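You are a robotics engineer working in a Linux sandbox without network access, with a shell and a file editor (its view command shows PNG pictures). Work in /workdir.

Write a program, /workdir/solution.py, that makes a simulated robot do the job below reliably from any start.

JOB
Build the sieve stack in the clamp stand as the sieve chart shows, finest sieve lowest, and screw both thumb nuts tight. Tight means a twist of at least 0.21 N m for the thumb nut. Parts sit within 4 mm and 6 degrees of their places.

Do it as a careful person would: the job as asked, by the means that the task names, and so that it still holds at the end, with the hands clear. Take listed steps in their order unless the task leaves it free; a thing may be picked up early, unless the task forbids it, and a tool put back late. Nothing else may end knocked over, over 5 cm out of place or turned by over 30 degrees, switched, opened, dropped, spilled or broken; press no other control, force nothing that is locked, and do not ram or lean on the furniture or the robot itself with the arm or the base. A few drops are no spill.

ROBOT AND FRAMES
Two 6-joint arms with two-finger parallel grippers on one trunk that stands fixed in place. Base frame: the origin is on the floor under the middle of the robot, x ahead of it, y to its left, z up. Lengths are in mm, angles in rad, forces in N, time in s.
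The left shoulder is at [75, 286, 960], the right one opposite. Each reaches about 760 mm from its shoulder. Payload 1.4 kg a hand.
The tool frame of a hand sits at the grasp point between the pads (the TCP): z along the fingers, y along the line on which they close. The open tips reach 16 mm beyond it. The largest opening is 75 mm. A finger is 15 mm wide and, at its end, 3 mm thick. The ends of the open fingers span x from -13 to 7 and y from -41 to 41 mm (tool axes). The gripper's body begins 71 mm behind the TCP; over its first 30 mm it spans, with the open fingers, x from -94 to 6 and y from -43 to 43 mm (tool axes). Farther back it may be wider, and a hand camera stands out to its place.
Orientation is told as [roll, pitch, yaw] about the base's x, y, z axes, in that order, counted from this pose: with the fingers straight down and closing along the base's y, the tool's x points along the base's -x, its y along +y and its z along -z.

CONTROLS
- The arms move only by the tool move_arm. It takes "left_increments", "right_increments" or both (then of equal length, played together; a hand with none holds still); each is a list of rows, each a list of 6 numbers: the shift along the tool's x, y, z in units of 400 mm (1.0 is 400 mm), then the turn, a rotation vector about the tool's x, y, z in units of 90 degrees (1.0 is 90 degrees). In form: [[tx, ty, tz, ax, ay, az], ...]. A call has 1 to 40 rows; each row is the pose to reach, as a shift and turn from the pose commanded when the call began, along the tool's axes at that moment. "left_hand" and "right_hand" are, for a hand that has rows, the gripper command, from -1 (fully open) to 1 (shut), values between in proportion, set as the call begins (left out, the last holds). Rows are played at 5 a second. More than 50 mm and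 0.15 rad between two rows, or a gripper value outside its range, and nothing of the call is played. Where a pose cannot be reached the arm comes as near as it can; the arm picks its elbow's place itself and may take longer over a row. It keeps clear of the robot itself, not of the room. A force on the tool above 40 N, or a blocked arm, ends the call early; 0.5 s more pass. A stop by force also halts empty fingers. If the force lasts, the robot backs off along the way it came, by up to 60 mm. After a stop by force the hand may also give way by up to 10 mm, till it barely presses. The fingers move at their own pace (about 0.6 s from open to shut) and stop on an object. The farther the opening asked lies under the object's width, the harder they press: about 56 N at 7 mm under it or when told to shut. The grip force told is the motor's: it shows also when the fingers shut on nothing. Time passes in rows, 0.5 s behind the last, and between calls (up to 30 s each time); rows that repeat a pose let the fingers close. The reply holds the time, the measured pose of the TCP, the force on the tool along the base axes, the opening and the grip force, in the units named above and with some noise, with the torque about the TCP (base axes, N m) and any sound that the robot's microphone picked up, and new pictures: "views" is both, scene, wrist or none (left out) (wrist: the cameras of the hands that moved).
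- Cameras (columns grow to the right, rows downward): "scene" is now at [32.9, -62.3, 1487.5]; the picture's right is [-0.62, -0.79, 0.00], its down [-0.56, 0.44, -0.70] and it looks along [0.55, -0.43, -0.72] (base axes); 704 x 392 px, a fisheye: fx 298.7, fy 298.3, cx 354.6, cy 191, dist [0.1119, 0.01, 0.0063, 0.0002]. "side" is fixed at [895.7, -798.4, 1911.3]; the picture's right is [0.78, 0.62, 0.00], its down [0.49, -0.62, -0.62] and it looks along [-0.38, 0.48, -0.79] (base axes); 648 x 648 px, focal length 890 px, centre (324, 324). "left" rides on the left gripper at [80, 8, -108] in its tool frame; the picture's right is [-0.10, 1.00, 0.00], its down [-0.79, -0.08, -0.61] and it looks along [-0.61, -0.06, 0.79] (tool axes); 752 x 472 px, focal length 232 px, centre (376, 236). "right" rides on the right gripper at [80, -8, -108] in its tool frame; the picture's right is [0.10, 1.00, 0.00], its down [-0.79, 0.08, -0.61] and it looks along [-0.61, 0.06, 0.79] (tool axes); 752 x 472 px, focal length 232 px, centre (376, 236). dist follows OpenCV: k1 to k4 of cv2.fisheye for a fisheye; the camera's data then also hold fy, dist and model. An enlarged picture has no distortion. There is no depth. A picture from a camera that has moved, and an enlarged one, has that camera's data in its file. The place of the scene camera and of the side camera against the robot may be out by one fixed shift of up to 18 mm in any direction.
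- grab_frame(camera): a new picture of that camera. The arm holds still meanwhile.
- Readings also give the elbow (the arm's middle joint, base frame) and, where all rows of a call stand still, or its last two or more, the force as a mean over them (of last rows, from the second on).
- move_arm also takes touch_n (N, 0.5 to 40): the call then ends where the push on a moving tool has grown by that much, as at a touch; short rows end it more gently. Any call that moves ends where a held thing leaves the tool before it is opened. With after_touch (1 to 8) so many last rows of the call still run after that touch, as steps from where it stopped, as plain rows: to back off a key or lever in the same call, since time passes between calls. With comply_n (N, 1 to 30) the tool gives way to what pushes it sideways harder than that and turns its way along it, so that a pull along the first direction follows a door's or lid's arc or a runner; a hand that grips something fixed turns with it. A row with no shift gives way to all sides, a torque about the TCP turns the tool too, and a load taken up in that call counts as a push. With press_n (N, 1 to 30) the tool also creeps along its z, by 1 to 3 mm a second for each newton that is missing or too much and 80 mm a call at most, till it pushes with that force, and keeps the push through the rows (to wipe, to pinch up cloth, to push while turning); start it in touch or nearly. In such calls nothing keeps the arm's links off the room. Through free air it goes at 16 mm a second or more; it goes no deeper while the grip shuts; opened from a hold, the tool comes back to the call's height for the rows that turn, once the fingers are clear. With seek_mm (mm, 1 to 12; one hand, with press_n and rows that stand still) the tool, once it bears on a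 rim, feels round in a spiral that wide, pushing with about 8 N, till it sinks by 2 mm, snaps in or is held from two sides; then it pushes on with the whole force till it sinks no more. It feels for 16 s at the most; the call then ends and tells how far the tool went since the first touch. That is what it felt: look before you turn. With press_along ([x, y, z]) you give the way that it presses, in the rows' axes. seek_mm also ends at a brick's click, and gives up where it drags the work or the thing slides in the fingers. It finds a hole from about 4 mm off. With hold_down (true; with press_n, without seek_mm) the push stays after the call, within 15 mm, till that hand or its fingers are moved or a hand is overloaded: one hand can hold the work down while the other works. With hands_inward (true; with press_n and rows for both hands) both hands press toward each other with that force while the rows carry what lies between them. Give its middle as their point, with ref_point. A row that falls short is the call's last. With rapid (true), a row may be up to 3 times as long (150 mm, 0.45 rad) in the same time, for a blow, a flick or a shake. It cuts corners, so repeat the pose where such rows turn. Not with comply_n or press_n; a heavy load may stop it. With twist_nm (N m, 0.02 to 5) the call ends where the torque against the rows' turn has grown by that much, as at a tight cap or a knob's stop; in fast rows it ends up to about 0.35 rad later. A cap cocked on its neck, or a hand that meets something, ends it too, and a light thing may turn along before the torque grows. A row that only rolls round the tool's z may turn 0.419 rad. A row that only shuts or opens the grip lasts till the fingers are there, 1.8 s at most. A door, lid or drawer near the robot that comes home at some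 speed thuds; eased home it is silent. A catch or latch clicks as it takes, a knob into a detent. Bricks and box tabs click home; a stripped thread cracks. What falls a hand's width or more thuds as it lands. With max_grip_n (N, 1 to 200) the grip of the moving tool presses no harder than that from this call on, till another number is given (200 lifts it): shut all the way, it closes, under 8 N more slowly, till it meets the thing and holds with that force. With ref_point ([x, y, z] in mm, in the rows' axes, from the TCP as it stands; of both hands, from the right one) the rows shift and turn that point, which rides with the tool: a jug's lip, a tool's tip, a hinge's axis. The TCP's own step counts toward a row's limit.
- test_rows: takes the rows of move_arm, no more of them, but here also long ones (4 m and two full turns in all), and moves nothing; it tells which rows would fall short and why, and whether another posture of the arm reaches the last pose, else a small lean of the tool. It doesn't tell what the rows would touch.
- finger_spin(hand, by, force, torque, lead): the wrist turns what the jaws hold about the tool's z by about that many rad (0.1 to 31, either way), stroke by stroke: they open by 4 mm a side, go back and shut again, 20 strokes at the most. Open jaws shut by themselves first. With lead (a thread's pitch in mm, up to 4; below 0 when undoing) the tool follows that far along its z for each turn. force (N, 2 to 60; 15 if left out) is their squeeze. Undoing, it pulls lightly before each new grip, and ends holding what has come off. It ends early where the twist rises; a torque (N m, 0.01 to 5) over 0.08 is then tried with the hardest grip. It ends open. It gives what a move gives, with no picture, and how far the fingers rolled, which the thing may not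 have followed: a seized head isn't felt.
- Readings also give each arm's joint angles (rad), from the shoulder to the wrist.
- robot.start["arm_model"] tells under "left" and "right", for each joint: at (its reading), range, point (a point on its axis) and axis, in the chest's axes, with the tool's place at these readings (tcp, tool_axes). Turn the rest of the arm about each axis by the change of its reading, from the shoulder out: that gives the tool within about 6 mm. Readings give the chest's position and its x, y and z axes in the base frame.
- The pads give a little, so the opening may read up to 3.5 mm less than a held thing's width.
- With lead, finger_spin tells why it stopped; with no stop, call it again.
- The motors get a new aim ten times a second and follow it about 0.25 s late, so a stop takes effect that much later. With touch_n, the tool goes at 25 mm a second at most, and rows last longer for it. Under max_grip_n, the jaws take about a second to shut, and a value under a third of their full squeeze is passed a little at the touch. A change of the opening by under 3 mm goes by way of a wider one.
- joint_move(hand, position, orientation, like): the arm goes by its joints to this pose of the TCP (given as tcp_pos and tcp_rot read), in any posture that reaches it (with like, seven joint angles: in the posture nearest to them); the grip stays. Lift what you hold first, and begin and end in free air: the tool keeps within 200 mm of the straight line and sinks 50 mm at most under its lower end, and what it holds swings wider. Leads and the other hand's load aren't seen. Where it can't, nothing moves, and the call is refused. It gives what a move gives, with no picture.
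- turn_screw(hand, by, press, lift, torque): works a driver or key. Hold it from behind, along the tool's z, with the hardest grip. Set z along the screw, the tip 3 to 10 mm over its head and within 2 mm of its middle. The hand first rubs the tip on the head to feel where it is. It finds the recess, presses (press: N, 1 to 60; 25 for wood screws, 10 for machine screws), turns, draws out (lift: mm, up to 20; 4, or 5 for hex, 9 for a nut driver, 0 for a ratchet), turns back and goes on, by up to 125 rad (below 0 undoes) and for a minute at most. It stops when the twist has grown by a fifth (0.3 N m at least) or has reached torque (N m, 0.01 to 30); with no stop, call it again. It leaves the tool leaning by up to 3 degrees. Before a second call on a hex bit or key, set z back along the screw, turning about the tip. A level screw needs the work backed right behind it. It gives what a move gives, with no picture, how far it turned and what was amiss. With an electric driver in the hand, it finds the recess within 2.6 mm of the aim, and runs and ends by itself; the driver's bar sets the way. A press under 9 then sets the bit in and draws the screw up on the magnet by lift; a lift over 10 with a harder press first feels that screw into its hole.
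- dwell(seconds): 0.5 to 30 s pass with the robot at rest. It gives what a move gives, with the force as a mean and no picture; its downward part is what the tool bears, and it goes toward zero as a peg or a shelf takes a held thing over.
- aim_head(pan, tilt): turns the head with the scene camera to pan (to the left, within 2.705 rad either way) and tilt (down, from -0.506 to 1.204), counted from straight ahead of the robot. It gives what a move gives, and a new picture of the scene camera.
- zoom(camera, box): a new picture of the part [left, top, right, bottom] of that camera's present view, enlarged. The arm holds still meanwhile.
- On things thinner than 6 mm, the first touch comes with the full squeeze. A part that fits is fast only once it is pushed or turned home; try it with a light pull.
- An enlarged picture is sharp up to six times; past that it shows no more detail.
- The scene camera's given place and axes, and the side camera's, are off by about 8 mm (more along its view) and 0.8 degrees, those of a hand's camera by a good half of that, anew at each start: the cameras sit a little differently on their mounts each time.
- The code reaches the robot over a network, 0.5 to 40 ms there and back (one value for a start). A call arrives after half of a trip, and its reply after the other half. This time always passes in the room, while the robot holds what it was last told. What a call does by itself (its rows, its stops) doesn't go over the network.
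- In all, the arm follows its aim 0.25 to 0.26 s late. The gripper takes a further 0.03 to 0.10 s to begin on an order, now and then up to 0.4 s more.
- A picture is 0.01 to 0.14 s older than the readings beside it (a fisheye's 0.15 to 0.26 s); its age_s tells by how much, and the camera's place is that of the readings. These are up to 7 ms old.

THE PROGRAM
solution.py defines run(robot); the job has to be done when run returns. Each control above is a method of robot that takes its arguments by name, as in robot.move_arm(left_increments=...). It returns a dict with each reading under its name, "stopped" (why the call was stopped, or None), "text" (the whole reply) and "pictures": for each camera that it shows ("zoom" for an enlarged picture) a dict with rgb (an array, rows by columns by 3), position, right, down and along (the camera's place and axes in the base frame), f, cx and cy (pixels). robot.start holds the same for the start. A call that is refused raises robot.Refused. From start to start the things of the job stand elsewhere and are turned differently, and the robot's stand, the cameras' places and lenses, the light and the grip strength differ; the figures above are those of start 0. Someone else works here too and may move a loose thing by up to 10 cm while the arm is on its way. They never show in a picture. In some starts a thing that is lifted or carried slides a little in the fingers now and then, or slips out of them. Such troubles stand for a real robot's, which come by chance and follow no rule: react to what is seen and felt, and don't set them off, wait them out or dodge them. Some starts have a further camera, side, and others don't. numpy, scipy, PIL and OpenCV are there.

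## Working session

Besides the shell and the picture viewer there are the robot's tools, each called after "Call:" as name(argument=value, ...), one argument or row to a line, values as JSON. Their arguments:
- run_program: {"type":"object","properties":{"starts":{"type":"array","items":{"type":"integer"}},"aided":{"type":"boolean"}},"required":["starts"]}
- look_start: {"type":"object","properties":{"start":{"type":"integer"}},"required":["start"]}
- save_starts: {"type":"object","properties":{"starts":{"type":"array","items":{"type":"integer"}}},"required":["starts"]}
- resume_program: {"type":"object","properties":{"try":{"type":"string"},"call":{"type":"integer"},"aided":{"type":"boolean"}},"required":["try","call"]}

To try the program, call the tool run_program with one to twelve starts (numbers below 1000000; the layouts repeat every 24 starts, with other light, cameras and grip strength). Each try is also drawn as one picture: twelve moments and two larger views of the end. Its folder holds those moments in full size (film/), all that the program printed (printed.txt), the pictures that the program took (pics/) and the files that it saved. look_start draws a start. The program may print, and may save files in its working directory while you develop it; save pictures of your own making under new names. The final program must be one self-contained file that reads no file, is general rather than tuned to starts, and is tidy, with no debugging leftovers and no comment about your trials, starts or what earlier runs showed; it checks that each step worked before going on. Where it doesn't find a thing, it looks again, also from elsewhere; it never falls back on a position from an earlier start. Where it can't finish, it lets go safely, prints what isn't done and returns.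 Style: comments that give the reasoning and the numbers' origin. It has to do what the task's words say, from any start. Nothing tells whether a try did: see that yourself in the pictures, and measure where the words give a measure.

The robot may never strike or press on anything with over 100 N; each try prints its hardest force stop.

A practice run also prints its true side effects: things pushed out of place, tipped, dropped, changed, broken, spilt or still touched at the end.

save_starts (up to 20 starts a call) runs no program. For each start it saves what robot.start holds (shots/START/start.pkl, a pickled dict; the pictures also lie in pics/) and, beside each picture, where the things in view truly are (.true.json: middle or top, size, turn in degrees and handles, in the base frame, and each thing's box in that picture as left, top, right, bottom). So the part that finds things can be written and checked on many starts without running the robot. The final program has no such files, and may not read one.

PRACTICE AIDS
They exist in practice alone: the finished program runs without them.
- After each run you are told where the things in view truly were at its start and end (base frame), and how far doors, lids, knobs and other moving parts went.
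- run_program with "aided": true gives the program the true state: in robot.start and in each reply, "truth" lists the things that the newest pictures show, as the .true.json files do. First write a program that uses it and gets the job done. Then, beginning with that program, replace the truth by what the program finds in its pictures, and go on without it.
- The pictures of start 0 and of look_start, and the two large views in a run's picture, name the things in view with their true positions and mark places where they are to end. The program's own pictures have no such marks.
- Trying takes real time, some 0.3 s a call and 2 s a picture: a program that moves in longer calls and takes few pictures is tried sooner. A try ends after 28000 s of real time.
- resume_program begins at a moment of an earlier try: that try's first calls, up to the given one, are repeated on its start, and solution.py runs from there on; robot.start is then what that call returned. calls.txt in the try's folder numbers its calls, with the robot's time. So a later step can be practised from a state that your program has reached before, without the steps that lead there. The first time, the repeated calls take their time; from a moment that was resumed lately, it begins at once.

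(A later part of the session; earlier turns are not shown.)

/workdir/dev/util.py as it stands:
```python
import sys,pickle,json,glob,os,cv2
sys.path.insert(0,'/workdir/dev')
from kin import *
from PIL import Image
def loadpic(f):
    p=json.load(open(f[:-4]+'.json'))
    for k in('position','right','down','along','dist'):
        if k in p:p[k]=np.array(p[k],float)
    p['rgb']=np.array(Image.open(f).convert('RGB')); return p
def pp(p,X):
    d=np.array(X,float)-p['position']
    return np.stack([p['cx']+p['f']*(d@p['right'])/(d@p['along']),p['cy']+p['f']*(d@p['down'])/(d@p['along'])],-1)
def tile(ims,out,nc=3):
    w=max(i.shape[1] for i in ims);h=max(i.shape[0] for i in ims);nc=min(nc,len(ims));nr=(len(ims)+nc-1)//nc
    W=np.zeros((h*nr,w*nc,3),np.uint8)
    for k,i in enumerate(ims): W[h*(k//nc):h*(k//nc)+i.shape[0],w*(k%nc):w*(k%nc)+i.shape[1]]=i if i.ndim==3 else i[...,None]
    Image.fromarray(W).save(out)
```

Call:
run_program(
  starts=[1,3,5,7,9,12,14,17,18,22],
  aided=true,
)

```text
start 1: the program crashed; ended at 9 s after 14 calls; force stops 0; side effects: none; picture: runs/014_start1/film.png
truly, at the start (base frame, mm): sieve pan middle [481.0, 47.0, 790.0], turned 166.0 degrees; test sieve middle [371.0, 44.0, 790.0], turned -99.0 degrees; test sieve middle [491.0, -449.0, 790.0], turned 13.0 degrees; test sieve middle [473.0, 148.0, 790.0], turned -100.0 degrees; test sieve middle [372.0, -36.0, 790.0], turned -94.0 degrees; test sieve middle [503.0, -340.0, 790.0], turned 129.0 degrees; test sieve middle [367.0, 131.0, 790.0], turned -73.0 degrees; sieve lid middle [384.0, -302.0, 786.0], turned 134.0 degrees; clamp bar middle [362.0, -163.0, 781.0], turned -90.0 degrees; spacer sleeve middle [448.0, -73.0, 783.0], turned -90.0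 degrees; spacer sleeve middle [430.0, -121.0, 783.0], turned -134.0 degrees; thumb nut middle [362.0, -393.0, 782.0], turned 28.0 degrees; thumb nut middle [412.0, -173.0, 782.0], turned 162.0 degrees; clamp stand middle [515.0, -90.0, 898.0], turned -90.0 degrees; sieve chart middle [640.0, -215.0, 803.0], turned -90.0 degrees
truly, at the end (base frame, mm): sieve pan middle [481.0, 47.0, 790.0], turned 166.0 degrees; test sieve middle [371.0, 44.0, 790.0], turned -99.0 degrees; test sieve middle [491.0, -449.0, 790.0], turned 13.0 degrees; test sieve middle [473.0, 148.0, 790.0], turned -100.0 degrees; test sieve middle [372.0, -36.0, 790.0], turned -94.0 degrees; test sieve middle [503.0, -340.0, 790.0], turned 129.0 degrees; test sieve middle [367.0, 131.0, 790.0], turned -73.0 degrees; sieve lid middle [384.0, -302.0, 786.0], turned 134.0 degrees; clamp bar middle [362.0, -163.0, 781.0], turned -90.0 degrees; spacer sleeve middle [448.0, -73.0, 783.0], turned -90.0 degrees; spacer sleeve middle [430.0, -121.0, 783.0], turned -134.0 degrees; thumb nut middle [362.0, -393.0, 782.0], turned 28.0 degrees; thumb nut middle [412.0, -173.0, 782.0], turned 162.0 degrees
Traceback (most recent call last):
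  File "solution.py", line 79, in run
    try: main(x)
         ~~~~^^^
  File "solution.py", line 112, in main
    S=np.array([t for t in TT if t['name']=='clamp stand'][0]['centre'])
               ~~~~~~~~~~~~~~~~~~~~~~~~~~~~~~~~~~~~~~~~~~~^^^
IndexError: list index out of range

start 3: the program crashed; ended at 7 s after 14 calls; force stops 0; side effects: none; picture: runs/014_start3/film.png
truly, at the start (base frame, mm): sieve pan middle [489.0, 188.0, 790.0], turned -10.0 degrees; test sieve middle [383.0, 203.0, 790.0], turned 162.0 degrees; test sieve middle [487.0, -175.0, 790.0], turned -88.0 degrees; test sieve middle [473.0, 277.0, 790.0], turned -176.0 degrees; test sieve middle [335.0, 112.0, 790.0], turned -86.0 degrees; test sieve middle [467.0, -78.0, 790.0], turned -88.0 degrees; test sieve middle [378.0, 295.0, 790.0], turned 129.0 degrees; sieve lid middle [362.0, -254.0, 786.0], turned -122.0 degrees; clamp bar middle [310.0, -65.0, 781.0], turned 93.0 degrees; spacer sleeve middle [378.0, -3.0, 783.0], turned 175.0 degrees; spacer sleeve middle [376.0, 44.0, 783.0], turned 30.0 degrees; thumb nut middle [487.0, -274.0, 782.0], turned 20.0 degrees; thumb nut middle [357.0, -178.0, 782.0], turned 4.0 degrees; clamp stand middle [465.0, 60.0, 898.0], turned -90.0 degrees; sieve chart middle [577.0, -26.0, 803.0], turned -89.0 degrees
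truly, at the end (base frame, mm): sieve pan middle [489.0, 188.0, 790.0], turned -10.0 degrees; test sieve middle [383.0, 203.0, 790.0], turned 162.0 degrees; test sieve middle [487.0, -175.0, 790.0], turned -88.0 degrees; test sieve middle [473.0, 277.0, 790.0], turned -176.0 degrees; test sieve middle [335.0, 112.0, 790.0], turned -86.0 degrees; test sieve middle [467.0, -78.0, 790.0], turned -88.0 degrees; test sieve middle [378.0, 295.0, 790.0], turned 129.0 degrees; sieve lid middle [362.0, -254.0, 786.0], turned -122.0 degrees; clamp bar middle [310.0, -65.0, 781.0], turned 93.0 degrees; spacer sleeve middle [378.0, -3.0, 783.0], turned 175.0 degrees; spacer sleeve middle [376.0, 44.0, 783.0], turned 30.0 degrees; thumb nut middle [487.0, -274.0, 782.0], turned 20.0 degrees; thumb nut middle [357.0, -178.0, 782.0], turned 4.0 degrees
Traceback (most recent call last):
  File "solution.py", line 79, in run
    try: main(x)
         ~~~~^^^
  File "solution.py", line 112, in main
    S=np.array([t for t in TT if t['name']=='clamp stand'][0]['centre'])
               ~~~~~~~~~~~~~~~~~~~~~~~~~~~~~~~~~~~~~~~~~~~^^^
IndexError: list index out of range

start 5: the program crashed; ended at 9 s after 14 calls; force stops 0; side effects: none; picture: runs/014_start5/film.png
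truly, at the start (base frame, mm): sieve pan middle [473.0, 147.0, 790.0], turned -14.0 degrees; test sieve middle [323.0, 139.0, 790.0], turned 2.0 degrees; test sieve middle [420.0, -257.0, 790.0], turned -109.0 degrees; test sieve middle [408.0, 237.0, 790.0], turned 23.0 degrees; test sieve middle [348.0, 46.0, 790.0], turned -70.0 degrees; test sieve middle [470.0, -136.0, 790.0], turned -92.0 degrees; test sieve middle [310.0, 231.0, 790.0], turned -132.0 degrees; sieve lid middle [321.0, -207.0, 786.0], turned 28.0 degrees; clamp bar middle [315.0, -78.0, 781.0], turned -90.0 degrees; spacer sleeve middle [481.0, 254.0, 783.0], turned 93.0 degrees; spacer sleeve middle [326.0, -282.0, 783.0], turned 143.0 degrees; thumb nut middle [369.0, -112.0, 782.0], turned -101.0 degrees; thumb nut middle [393.0, -187.0, 782.0], turned 72.0 degrees; clamp stand middle [465.0, 10.0, 898.0], turned -90.0 degrees; sieve chart middle [584.0, -85.0, 803.0], turned -92.0 degrees
truly, at the end (base frame, mm): sieve pan middle [473.0, 147.0, 790.0], turned -14.0 degrees; test sieve middle [323.0, 139.0, 790.0], turned 2.0 degrees; test sieve middle [420.0, -257.0, 790.0], turned -109.0 degrees; test sieve middle [408.0, 237.0, 790.0], turned 23.0 degrees; test sieve middle [348.0, 46.0, 790.0], turned -70.0 degrees; test sieve middle [470.0, -136.0, 790.0], turned -92.0 degrees; test sieve middle [310.0, 231.0, 790.0], turned -132.0 degrees; sieve lid middle [321.0, -207.0, 786.0], turned 28.0 degrees; clamp bar middle [315.0, -78.0, 781.0], turned -90.0 degrees; spacer sleeve middle [481.0, 254.0, 783.0], turned 93.0 degrees; spacer sleeve middle [326.0, -282.0, 783.0], turned 143.0 degrees; thumb nut middle [369.0, -112.0, 782.0], turned -101.0 degrees; thumb nut middle [393.0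, -187.0, 782.0], turned 72.0 degrees
Traceback (most recent call last):
  File "solution.py", line 79, in run
    try: main(x)
         ~~~~^^^
  File "solution.py", line 112, in main
    S=np.array([t for t in TT if t['name']=='clamp stand'][0]['centre'])
               ~~~~~~~~~~~~~~~~~~~~~~~~~~~~~~~~~~~~~~~~~~~^^^
IndexError: list index out of range

start 7: the program crashed; ended at 6 s after 14 calls; force stops 0; side effects: none; picture: runs/014_start7/film.png
truly, at the start (base frame, mm): sieve pan middle [563.0, 193.0, 790.0], turned -93.0 degrees; test sieve middle [411.0, 193.0, 790.0], turned -101.0 degrees; test sieve middle [591.0, -224.0, 790.0], turned 12.0 degrees; test sieve middle [575.0, 289.0, 790.0], turned -161.0 degrees; test sieve middle [565.0, -125.0, 790.0], turned -79.0 degrees; test sieve middle [428.0, -287.0, 790.0], turned -1.0 degrees; test sieve middle [434.0, 280.0, 790.0], turned 71.0 degrees; sieve lid middle [423.0, -158.0, 786.0], turned -88.0 degrees; clamp bar middle [417.0, -40.0, 781.0], turned -86.0 degrees; spacer sleeve middle [489.0, 46.0, 783.0], turned -58.0 degrees; spacer sleeve middle [498.0, -231.0, 783.0], turned 176.0 degrees; thumb nut middle [487.0, 128.0, 782.0], turned 42.0 degrees; thumb nut middle [493.0, -128.0, 782.0], turned -109.0 degrees
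truly, at the end (base frame, mm): sieve pan middle [563.0, 193.0, 790.0], turned -93.0 degrees; test sieve middle [411.0, 193.0, 790.0], turned -101.0 degrees; test sieve middle [591.0, -224.0, 790.0], turned 12.0 degrees; test sieve middle [575.0, 289.0, 790.0], turned -161.0 degrees; test sieve middle [565.0, -125.0, 790.0], turned -79.0 degrees; test sieve middle [428.0, -287.0, 790.0], turned -1.0 degrees; test sieve middle [434.0, 280.0, 790.0], turned 71.0 degrees; sieve lid middle [423.0, -158.0, 786.0], turned -88.0 degrees; clamp bar middle [417.0, -40.0, 781.0], turned -86.0 degrees; spacer sleeve middle [489.0, 46.0, 783.0], turned -58.0 degrees; spacer sleeve middle [498.0, -231.0, 783.0], turned 176.0 degrees; thumb nut middle [487.0, 128.0, 782.0], turned 42.0 degrees; thumb nut middle [493.0, -128.0, 782.0], turned -109.0 degrees
Traceback (most recent call last):
  File "solution.py", line 79, in run
    try: main(x)
         ~~~~^^^
  File "solution.py", line 112, in main
    S=np.array([t for t in TT if t['name']=='clamp stand'][0]['centre'])
               ~~~~~~~~~~~~~~~~~~~~~~~~~~~~~~~~~~~~~~~~~~~^^^
IndexError: list index out of range

start 9: the program crashed; ended at 8 s after 14 calls; force stops 0; side effects: none; picture: runs/014_start9/film.png
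truly, at the start (base frame, mm): sieve pan middle [573.0, 31.0, 790.0], turned -87.0 degrees; test sieve middle [436.0, 77.0, 790.0], turned 168.0 degrees; test sieve middle [572.0, -412.0, 790.0], turned -51.0 degrees; test sieve middle [576.0, 150.0, 790.0], turned 170.0 degrees; test sieve middle [430.0, -18.0, 790.0], turned 105.0 degrees; test sieve middle [573.0, -215.0, 790.0], turned -91.0 degrees; test sieve middle [397.0, 157.0, 790.0], turned 90.0 degrees; sieve lid middle [408.0, -416.0, 786.0], turned -22.0 degrees; clamp bar middle [426.0, -193.0, 781.0], turned -103.0 degrees; spacer sleeve middle [491.0, -245.0, 783.0], turned 159.0 degrees; spacer sleeve middle [577.0, -310.0, 783.0], turned -93.0 degrees; thumb nut middle [448.0, -331.0, 782.0], turned 37.0 degrees; thumb nut middle [515.0, -319.0, 782.0], turned 64.0 degrees; clamp stand middle [565.0, -90.0, 898.0], turned -90.0 degrees
truly, at the end (base frame, mm): sieve pan middle [573.0, 31.0, 790.0], turned -87.0 degrees; test sieve middle [436.0, 77.0, 790.0], turned 168.0 degrees; test sieve middle [572.0, -412.0, 790.0], turned -51.0 degrees; test sieve middle [576.0, 150.0, 790.0], turned 170.0 degrees; test sieve middle [430.0, -18.0, 790.0], turned 105.0 degrees; test sieve middle [573.0, -215.0, 790.0], turned -91.0 degrees; test sieve middle [397.0, 157.0, 790.0], turned 90.0 degrees; sieve lid middle [408.0, -416.0, 786.0], turned -22.0 degrees; clamp bar middle [426.0, -193.0, 781.0], turned -103.0 degrees; spacer sleeve middle [491.0, -245.0, 783.0], turned 159.0 degrees; spacer sleeve middle [577.0, -310.0, 783.0], turned -93.0 degrees; thumb nut middle [448.0, -331.0, 782.0], turned 37.0 degrees; thumb nut middle [515.0, -319.0, 782.0], turned 64.0 degrees
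Traceback (most recent call last):
  File "solution.py", line 79, in run
    try: main(x)
         ~~~~^^^
  File "solution.py", line 112, in main
    S=np.array([t for t in TT if t['name']=='clamp stand'][0]['centre'])
               ~~~~~~~~~~~~~~~~~~~~~~~~~~~~~~~~~~~~~~~~~~~^^^
IndexError: list index out of range

start 12: the program crashed; ended at 7 s after 14 calls; force stops 0; side effects: none; picture: runs/014_start12/film.png
truly, at the start (base frame, mm): sieve pan middle [612.0, 142.0, 790.0], turned 13.0 degrees; test sieve middle [434.0, 155.0, 790.0], turned 7.0 degrees; test sieve middle [620.0, -215.0, 790.0], turned -90.0 degrees; test sieve middle [613.0, 230.0, 790.0], turned -71.0 degrees; test sieve middle [482.0, 56.0, 790.0], turned -77.0 degrees; test sieve middle [612.0, -139.0, 790.0], turned -95.0 degrees; test sieve middle [523.0, 216.0, 790.0], turned -6.0 degrees; sieve lid middle [489.0, -216.0, 786.0], turned -81.0 degrees; clamp bar middle [501.0, -71.0, 781.0], turned -58.0 degrees; spacer sleeve middle [416.0, -137.0, 783.0], turned 138.0 degrees; spacer sleeve middle [540.0, 133.0, 783.0], turned -2.0 degrees; thumb nut middle [557.0, -237.0, 782.0], turned -125.0 degrees; thumb nut middle [542.0, -318.0, 782.0], turned -118.0 degrees; clamp stand middle [615.0, 10.0, 898.0], turned -90.0 degrees
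truly, at the end (base frame, mm): sieve pan middle [612.0, 142.0, 790.0], turned 13.0 degrees; test sieve middle [434.0, 155.0, 790.0], turned 7.0 degrees; test sieve middle [620.0, -215.0, 790.0], turned -90.0 degrees; test sieve middle [613.0, 230.0, 790.0], turned -71.0 degrees; test sieve middle [482.0, 56.0, 790.0], turned -77.0 degrees; test sieve middle [612.0, -139.0, 790.0], turned -95.0 degrees; test sieve middle [523.0, 216.0, 790.0], turned -6.0 degrees; sieve lid middle [489.0, -216.0, 786.0], turned -81.0 degrees; clamp bar middle [501.0, -71.0, 781.0], turned -58.0 degrees; spacer sleeve middle [416.0, -137.0, 783.0], turned 138.0 degrees; spacer sleeve middle [540.0, 133.0, 783.0], turned -2.0 degrees; thumb nut middle [557.0, -237.0, 782.0], turned -125.0 degrees; thumb nut middle [542.0, -318.0, 782.0], turned -118.0 degrees
Traceback (most recent call last):
  File "solution.py", line 79, in run
    try: main(x)
         ~~~~^^^
  File "solution.py", line 112, in main
    S=np.array([t for t in TT if t['name']=='clamp stand'][0]['centre'])
               ~~~~~~~~~~~~~~~~~~~~~~~~~~~~~~~~~~~~~~~~~~~^^^
IndexError: list index out of range

start 14: the program crashed; ended at 7 s after 14 calls; force stops 0; side effects: none; picture: runs/014_start14/film.png
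truly, at the start (base frame, mm): sieve pan middle [532.0, -2.0, 790.0], turned -95.0 degrees; test sieve middle [415.0, 4.0, 790.0], turned -1.0 degrees; test sieve middle [518.0, -492.0, 790.0], turned 66.0 degrees; test sieve middle [542.0, 82.0, 790.0], turned -90.0 degrees; test sieve middle [399.0, -82.0, 790.0], turned 178.0 degrees; test sieve middle [514.0, -274.0, 790.0], turned 7.0 degrees; test sieve middle [456.0, 92.0, 790.0], turned -80.0 degrees; sieve lid middle [417.0, -402.0, 786.0], turned -179.0 degrees; clamp bar middle [359.0, -236.0, 781.0], turned -92.0 degrees; spacer sleeve middle [344.0, -358.0, 783.0], turned 90.0 degrees; spacer sleeve middle [420.0, -204.0, 783.0], turned -84.0 degrees; thumb nut middle [350.0, 1.0, 782.0], turned 127.0 degrees; thumb nut middle [414.0, -320.0, 782.0], turned -49.0 degrees; clamp stand middle [515.0, -140.0, 898.0], turned -90.0 degrees; sieve chart middle [640.0, -265.0, 803.0], turned -90.0 degrees
truly, at the end (base frame, mm): sieve pan middle [532.0, -2.0, 790.0], turned -95.0 degrees; test sieve middle [415.0, 4.0, 790.0], turned -1.0 degrees; test sieve middle [518.0, -492.0, 790.0], turned 66.0 degrees; test sieve middle [542.0, 82.0, 790.0], turned -90.0 degrees; test sieve middle [399.0, -82.0, 790.0], turned 178.0 degrees; test sieve middle [514.0, -274.0, 790.0], turned 7.0 degrees; test sieve middle [456.0, 92.0, 790.0], turned -80.0 degrees; sieve lid middle [417.0, -402.0, 786.0], turned -179.0 degrees; clamp bar middle [359.0, -236.0, 781.0], turned -92.0 degrees; spacer sleeve middle [344.0, -358.0, 783.0], turned 90.0 degrees; spacer sleeve middle [420.0, -204.0, 783.0], turned -84.0 degrees; thumb nut middle [350.0, 1.0, 782.0], turned 127.0 degrees; thumb nut middle [414.0, -320.0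, 782.0], turned -49.0 degrees
Traceback (most recent call last):
  File "solution.py", line 79, in run
    try: main(x)
         ~~~~^^^
  File "solution.py", line 112, in main
    S=np.array([t for t in TT if t['name']=='clamp stand'][0]['centre'])
               ~~~~~~~~~~~~~~~~~~~~~~~~~~~~~~~~~~~~~~~~~~~^^^
IndexError: list index out of range

start 17: the program crashed; ended at 7 s after 14 calls; force stops 0; side effects: none; picture: runs/014_start17/film.png
truly, at the start (base frame, mm): sieve pan middle [576.0, 152.0, 790.0], turned -94.0 degrees; test sieve middle [445.0, 141.0, 790.0], turned -100.0 degrees; test sieve middle [574.0, -192.0, 790.0], turned -87.0 degrees; test sieve middle [556.0, 240.0, 790.0], turned -86.0 degrees; test sieve middle [415.0, 19.0, 790.0], turned 156.0 degrees; test sieve middle [433.0, -94.0, 790.0], turned 111.0 degrees; test sieve middle [461.0, 238.0, 790.0], turned -53.0 degrees; sieve lid middle [438.0, -217.0, 786.0], turned -78.0 degrees; clamp bar middle [506.0, -154.0, 781.0], turned -93.0 degrees; spacer sleeve middle [513.0, 162.0, 783.0], turned -54.0 degrees; spacer sleeve middle [527.0, -263.0, 783.0], turned 160.0 degrees; thumb nut middle [537.0, -315.0, 782.0], turned 100.0 degrees; thumb nut middle [477.0, -313.0, 782.0], turned -114.0 degrees; clamp stand middle [565.0, 10.0, 898.0], turned -90.0 degrees
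truly, at the end (base frame, mm): sieve pan middle [576.0, 152.0, 790.0], turned -94.0 degrees; test sieve middle [445.0, 141.0, 790.0], turned -100.0 degrees; test sieve middle [574.0, -192.0, 790.0], turned -87.0 degrees; test sieve middle [556.0, 240.0, 790.0], turned -86.0 degrees; test sieve middle [415.0, 19.0, 790.0], turned 156.0 degrees; test sieve middle [433.0, -94.0, 790.0], turned 111.0 degrees; test sieve middle [461.0, 238.0, 790.0], turned -53.0 degrees; sieve lid middle [438.0, -217.0, 786.0], turned -78.0 degrees; clamp bar middle [506.0, -154.0, 781.0], turned -93.0 degrees; spacer sleeve middle [513.0, 162.0, 783.0], turned -54.0 degrees; spacer sleeve middle [527.0, -263.0, 783.0], turned 160.0 degrees; thumb nut middle [537.0, -315.0, 782.0], turned 100.0 degrees; thumb nut middle [477.0, -313.0, 782.0], turned -114.0 degrees
Traceback (most recent call last):
  File "solution.py", line 79, in run
    try: main(x)
         ~~~~^^^
  File "solution.py", line 112, in main
    S=np.array([t for t in TT if t['name']=='clamp stand'][0]['centre'])
               ~~~~~~~~~~~~~~~~~~~~~~~~~~~~~~~~~~~~~~~~~~~^^^
IndexError: list index out of range

start 18: the program crashed; ended at 8 s after 14 calls; force stops 0; side effects: none; picture: runs/014_start18/film.png
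truly, at the start (base frame, mm): sieve pan middle [562.0, 47.0, 790.0], turned -84.0 degrees; test sieve middle [435.0, 47.0, 790.0], turned -99.0 degrees; test sieve middle [575.0, -328.0, 790.0], turned -91.0 degrees; test sieve middle [569.0, 129.0, 790.0], turned -87.0 degrees; test sieve middle [431.0, -70.0, 790.0], turned -121.0 degrees; test sieve middle [566.0, -240.0, 790.0], turned -99.0 degrees; test sieve middle [415.0, 127.0, 790.0], turned -89.0 degrees; sieve lid middle [451.0, -424.0, 786.0], turned 93.0 degrees; clamp bar middle [440.0, -226.0, 781.0], turned 176.0 degrees; spacer sleeve middle [502.0, -350.0, 783.0], turned -127.0 degrees; spacer sleeve middle [502.0, -113.0, 783.0], turned 83.0 degrees; thumb nut middle [403.0, -344.0, 782.0], turned 81.0 degrees; thumb nut middle [497.0, 37.0, 782.0], turned 92.0 degrees; clamp stand middle [565.0, -90.0, 898.0], turned -90.0 degrees
truly, at the end (base frame, mm): sieve pan middle [562.0, 47.0, 790.0], turned -84.0 degrees; test sieve middle [435.0, 47.0, 790.0], turned -99.0 degrees; test sieve middle [575.0, -328.0, 790.0], turned -91.0 degrees; test sieve middle [569.0, 129.0, 790.0], turned -87.0 degrees; test sieve middle [431.0, -70.0, 790.0], turned -121.0 degrees; test sieve middle [566.0, -240.0, 790.0], turned -99.0 degrees; test sieve middle [415.0, 127.0, 790.0], turned -89.0 degrees; sieve lid middle [451.0, -424.0, 786.0], turned 93.0 degrees; clamp bar middle [440.0, -226.0, 781.0], turned 176.0 degrees; spacer sleeve middle [502.0, -350.0, 783.0], turned -127.0 degrees; spacer sleeve middle [502.0, -113.0, 783.0], turned 83.0 degrees; thumb nut middle [403.0, -344.0, 782.0], turned 81.0 degrees; thumb nut middle [497.0, 37.0, 782.0], turned 92.0 degrees
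Traceback (most recent call last):
  File "solution.py", line 79, in run
    try: main(x)
         ~~~~^^^
  File "solution.py", line 112, in main
    S=np.array([t for t in TT if t['name']=='clamp stand'][0]['centre'])
               ~~~~~~~~~~~~~~~~~~~~~~~~~~~~~~~~~~~~~~~~~~~^^^
IndexError: list index out of range

start 22: the program crashed; ended at 8 s after 14 calls; force stops 0; side effects: none; picture: runs/014_start22/film.png
truly, at the start (base frame, mm): sieve pan middle [502.0, -4.0, 790.0], turned 56.0 degrees; test sieve middle [407.0, -47.0, 790.0], turned 157.0 degrees; test sieve middle [455.0, -476.0, 790.0], turned 73.0 degrees; test sieve middle [545.0, 96.0, 790.0], turned -44.0 degrees; test sieve middle [471.0, -142.0, 790.0], turned 13.0 degrees; test sieve middle [575.0, -290.0, 790.0], turned 173.0 degrees; test sieve middle [456.0, 94.0, 790.0], turned -89.0 degrees; sieve lid middle [487.0, -369.0, 786.0], turned 89.0 degrees; clamp bar middle [401.0, -211.0, 781.0], turned -83.0 degrees; spacer sleeve middle [562.0, -364.0, 783.0], turned -115.0 degrees; spacer sleeve middle [482.0, -207.0, 783.0], turned -83.0 degrees; thumb nut middle [589.0, -435.0, 782.0], turned 39.0 degrees; thumb nut middle [391.0, -381.0, 782.0], turned -89.0 degrees; clamp stand middle [565.0, -140.0, 898.0], turned -90.0 degrees
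truly, at the end (base frame, mm): sieve pan middle [502.0, -4.0, 790.0], turned 56.0 degrees; test sieve middle [407.0, -47.0, 790.0], turned 157.0 degrees; test sieve middle [455.0, -476.0, 790.0], turned 73.0 degrees; test sieve middle [545.0, 96.0, 790.0], turned -44.0 degrees; test sieve middle [471.0, -142.0, 790.0], turned 13.0 degrees; test sieve middle [575.0, -290.0, 790.0], turned 173.0 degrees; test sieve middle [456.0, 94.0, 790.0], turned -89.0 degrees; sieve lid middle [487.0, -369.0, 786.0], turned 89.0 degrees; clamp bar middle [401.0, -211.0, 781.0], turned -83.0 degrees; spacer sleeve middle [562.0, -364.0, 783.0], turned -115.0 degrees; spacer sleeve middle [482.0, -207.0, 783.0], turned -83.0 degrees; thumb nut middle [589.0, -435.0, 782.0], turned 39.0 degrees; thumb nut middle [391.0, -381.0, 782.0], turned -89.0 degrees
Traceback (most recent call last):
  File "solution.py", line 79, in run
    try: main(x)
         ~~~~^^^
  File "solution.py", line 112, in main
    S=np.array([t for t in TT if t['name']=='clamp stand'][0]['centre'])
               ~~~~~~~~~~~~~~~~~~~~~~~~~~~~~~~~~~~~~~~~~~~^^^
IndexError: list index out of range
```

```bash
cd /workdir
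ls runs/014_start1/pics | grep png | tr '\n' ' '; python3 - <<'E'
import sys; sys.path.insert(0,'dev')
from util import *
ims=[]
for s in (1,3,5,7,9,12,14,17,18,22):
    F=sorted(glob.glob(f'runs/014_start{s}/pics/*zoom.png'))
    ims.append(cv2.resize(np.array(Image.open(F[3]).convert('RGB')),None,fx=.62,fy=.62,interpolation=cv2.INTER_AREA))
f=sorted(glob.glob(f'runs/014_start3/pics/*scene.png'))[1]; ims.append(np.array(Image.open(f).convert('RGB'))[:,130:566])
F=sorted(glob.glob(f'runs/014_start3/pics/*zoom.png'))
ims.append(np.vstack([cv2.resize(np.array(Image.open(f).convert('RGB')),(346,217),interpolation=cv2.INTER_AREA) for f in F[:2]]))
tile(ims,'/tmp/s.png',4)
E
```

```text
000_left.png 000_right.png 000_scene.png 000_side.png 002_zoom.png 005_zoom.png 006_scene.png 007_zoom.png 008_zoom.png 009_zoom.png 010_zoom.png 011_zoom.png 012_zoom.png 013_zoom.png 014_zoom.png 015_scene.png 
```

View /tmp/s.png

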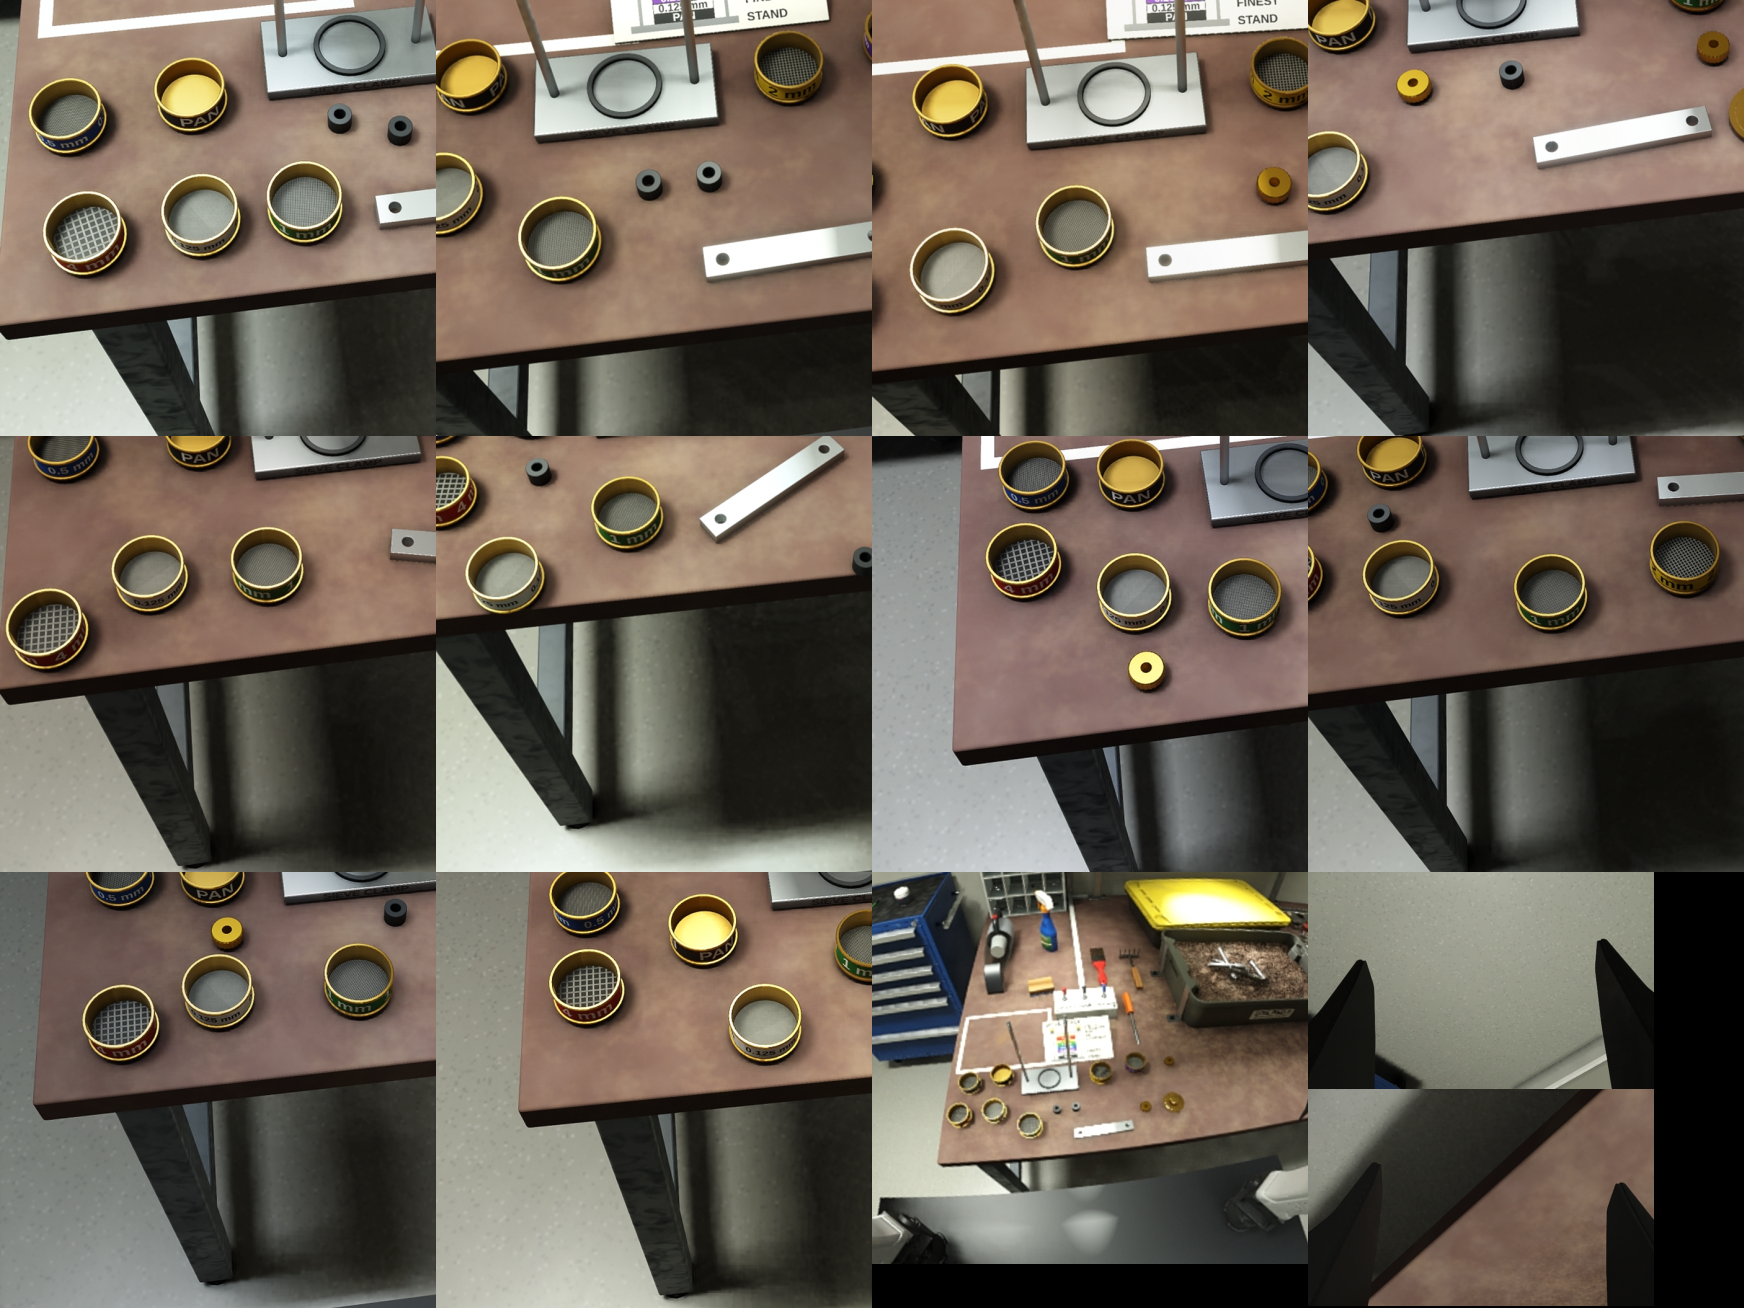

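```bash
cd /workdir; python3 - <<'E'
import sys; sys.path.insert(0,'dev')
from util import *
def g(r,n): return np.array(Image.open(glob.glob(f'runs/{r}_*/pics/{n:03d}_*.png')[0]).convert('RGB'))[::-1,::-1]
def crop(i,x,y,w,s): return cv2.resize(np.ascontiguousarray(i[y:y+int(w*.63),x:x+w]),None,fx=s,fy=s,interpolation=cv2.INTER_CUBIC)
ims=[crop(g('013',351),180,110,376,1.6),crop(g('013',362),180,60,376,1.6),crop(g('009',42),130,60,500,1.2),
 crop(g('011',162),230,40,200,3),crop(g('011',162),230,170,200,3),crop(g('011',241),190,110,376,1.6)]
tile(ims,'/tmp/s.png',3)
E
```

```text
(no output)
```

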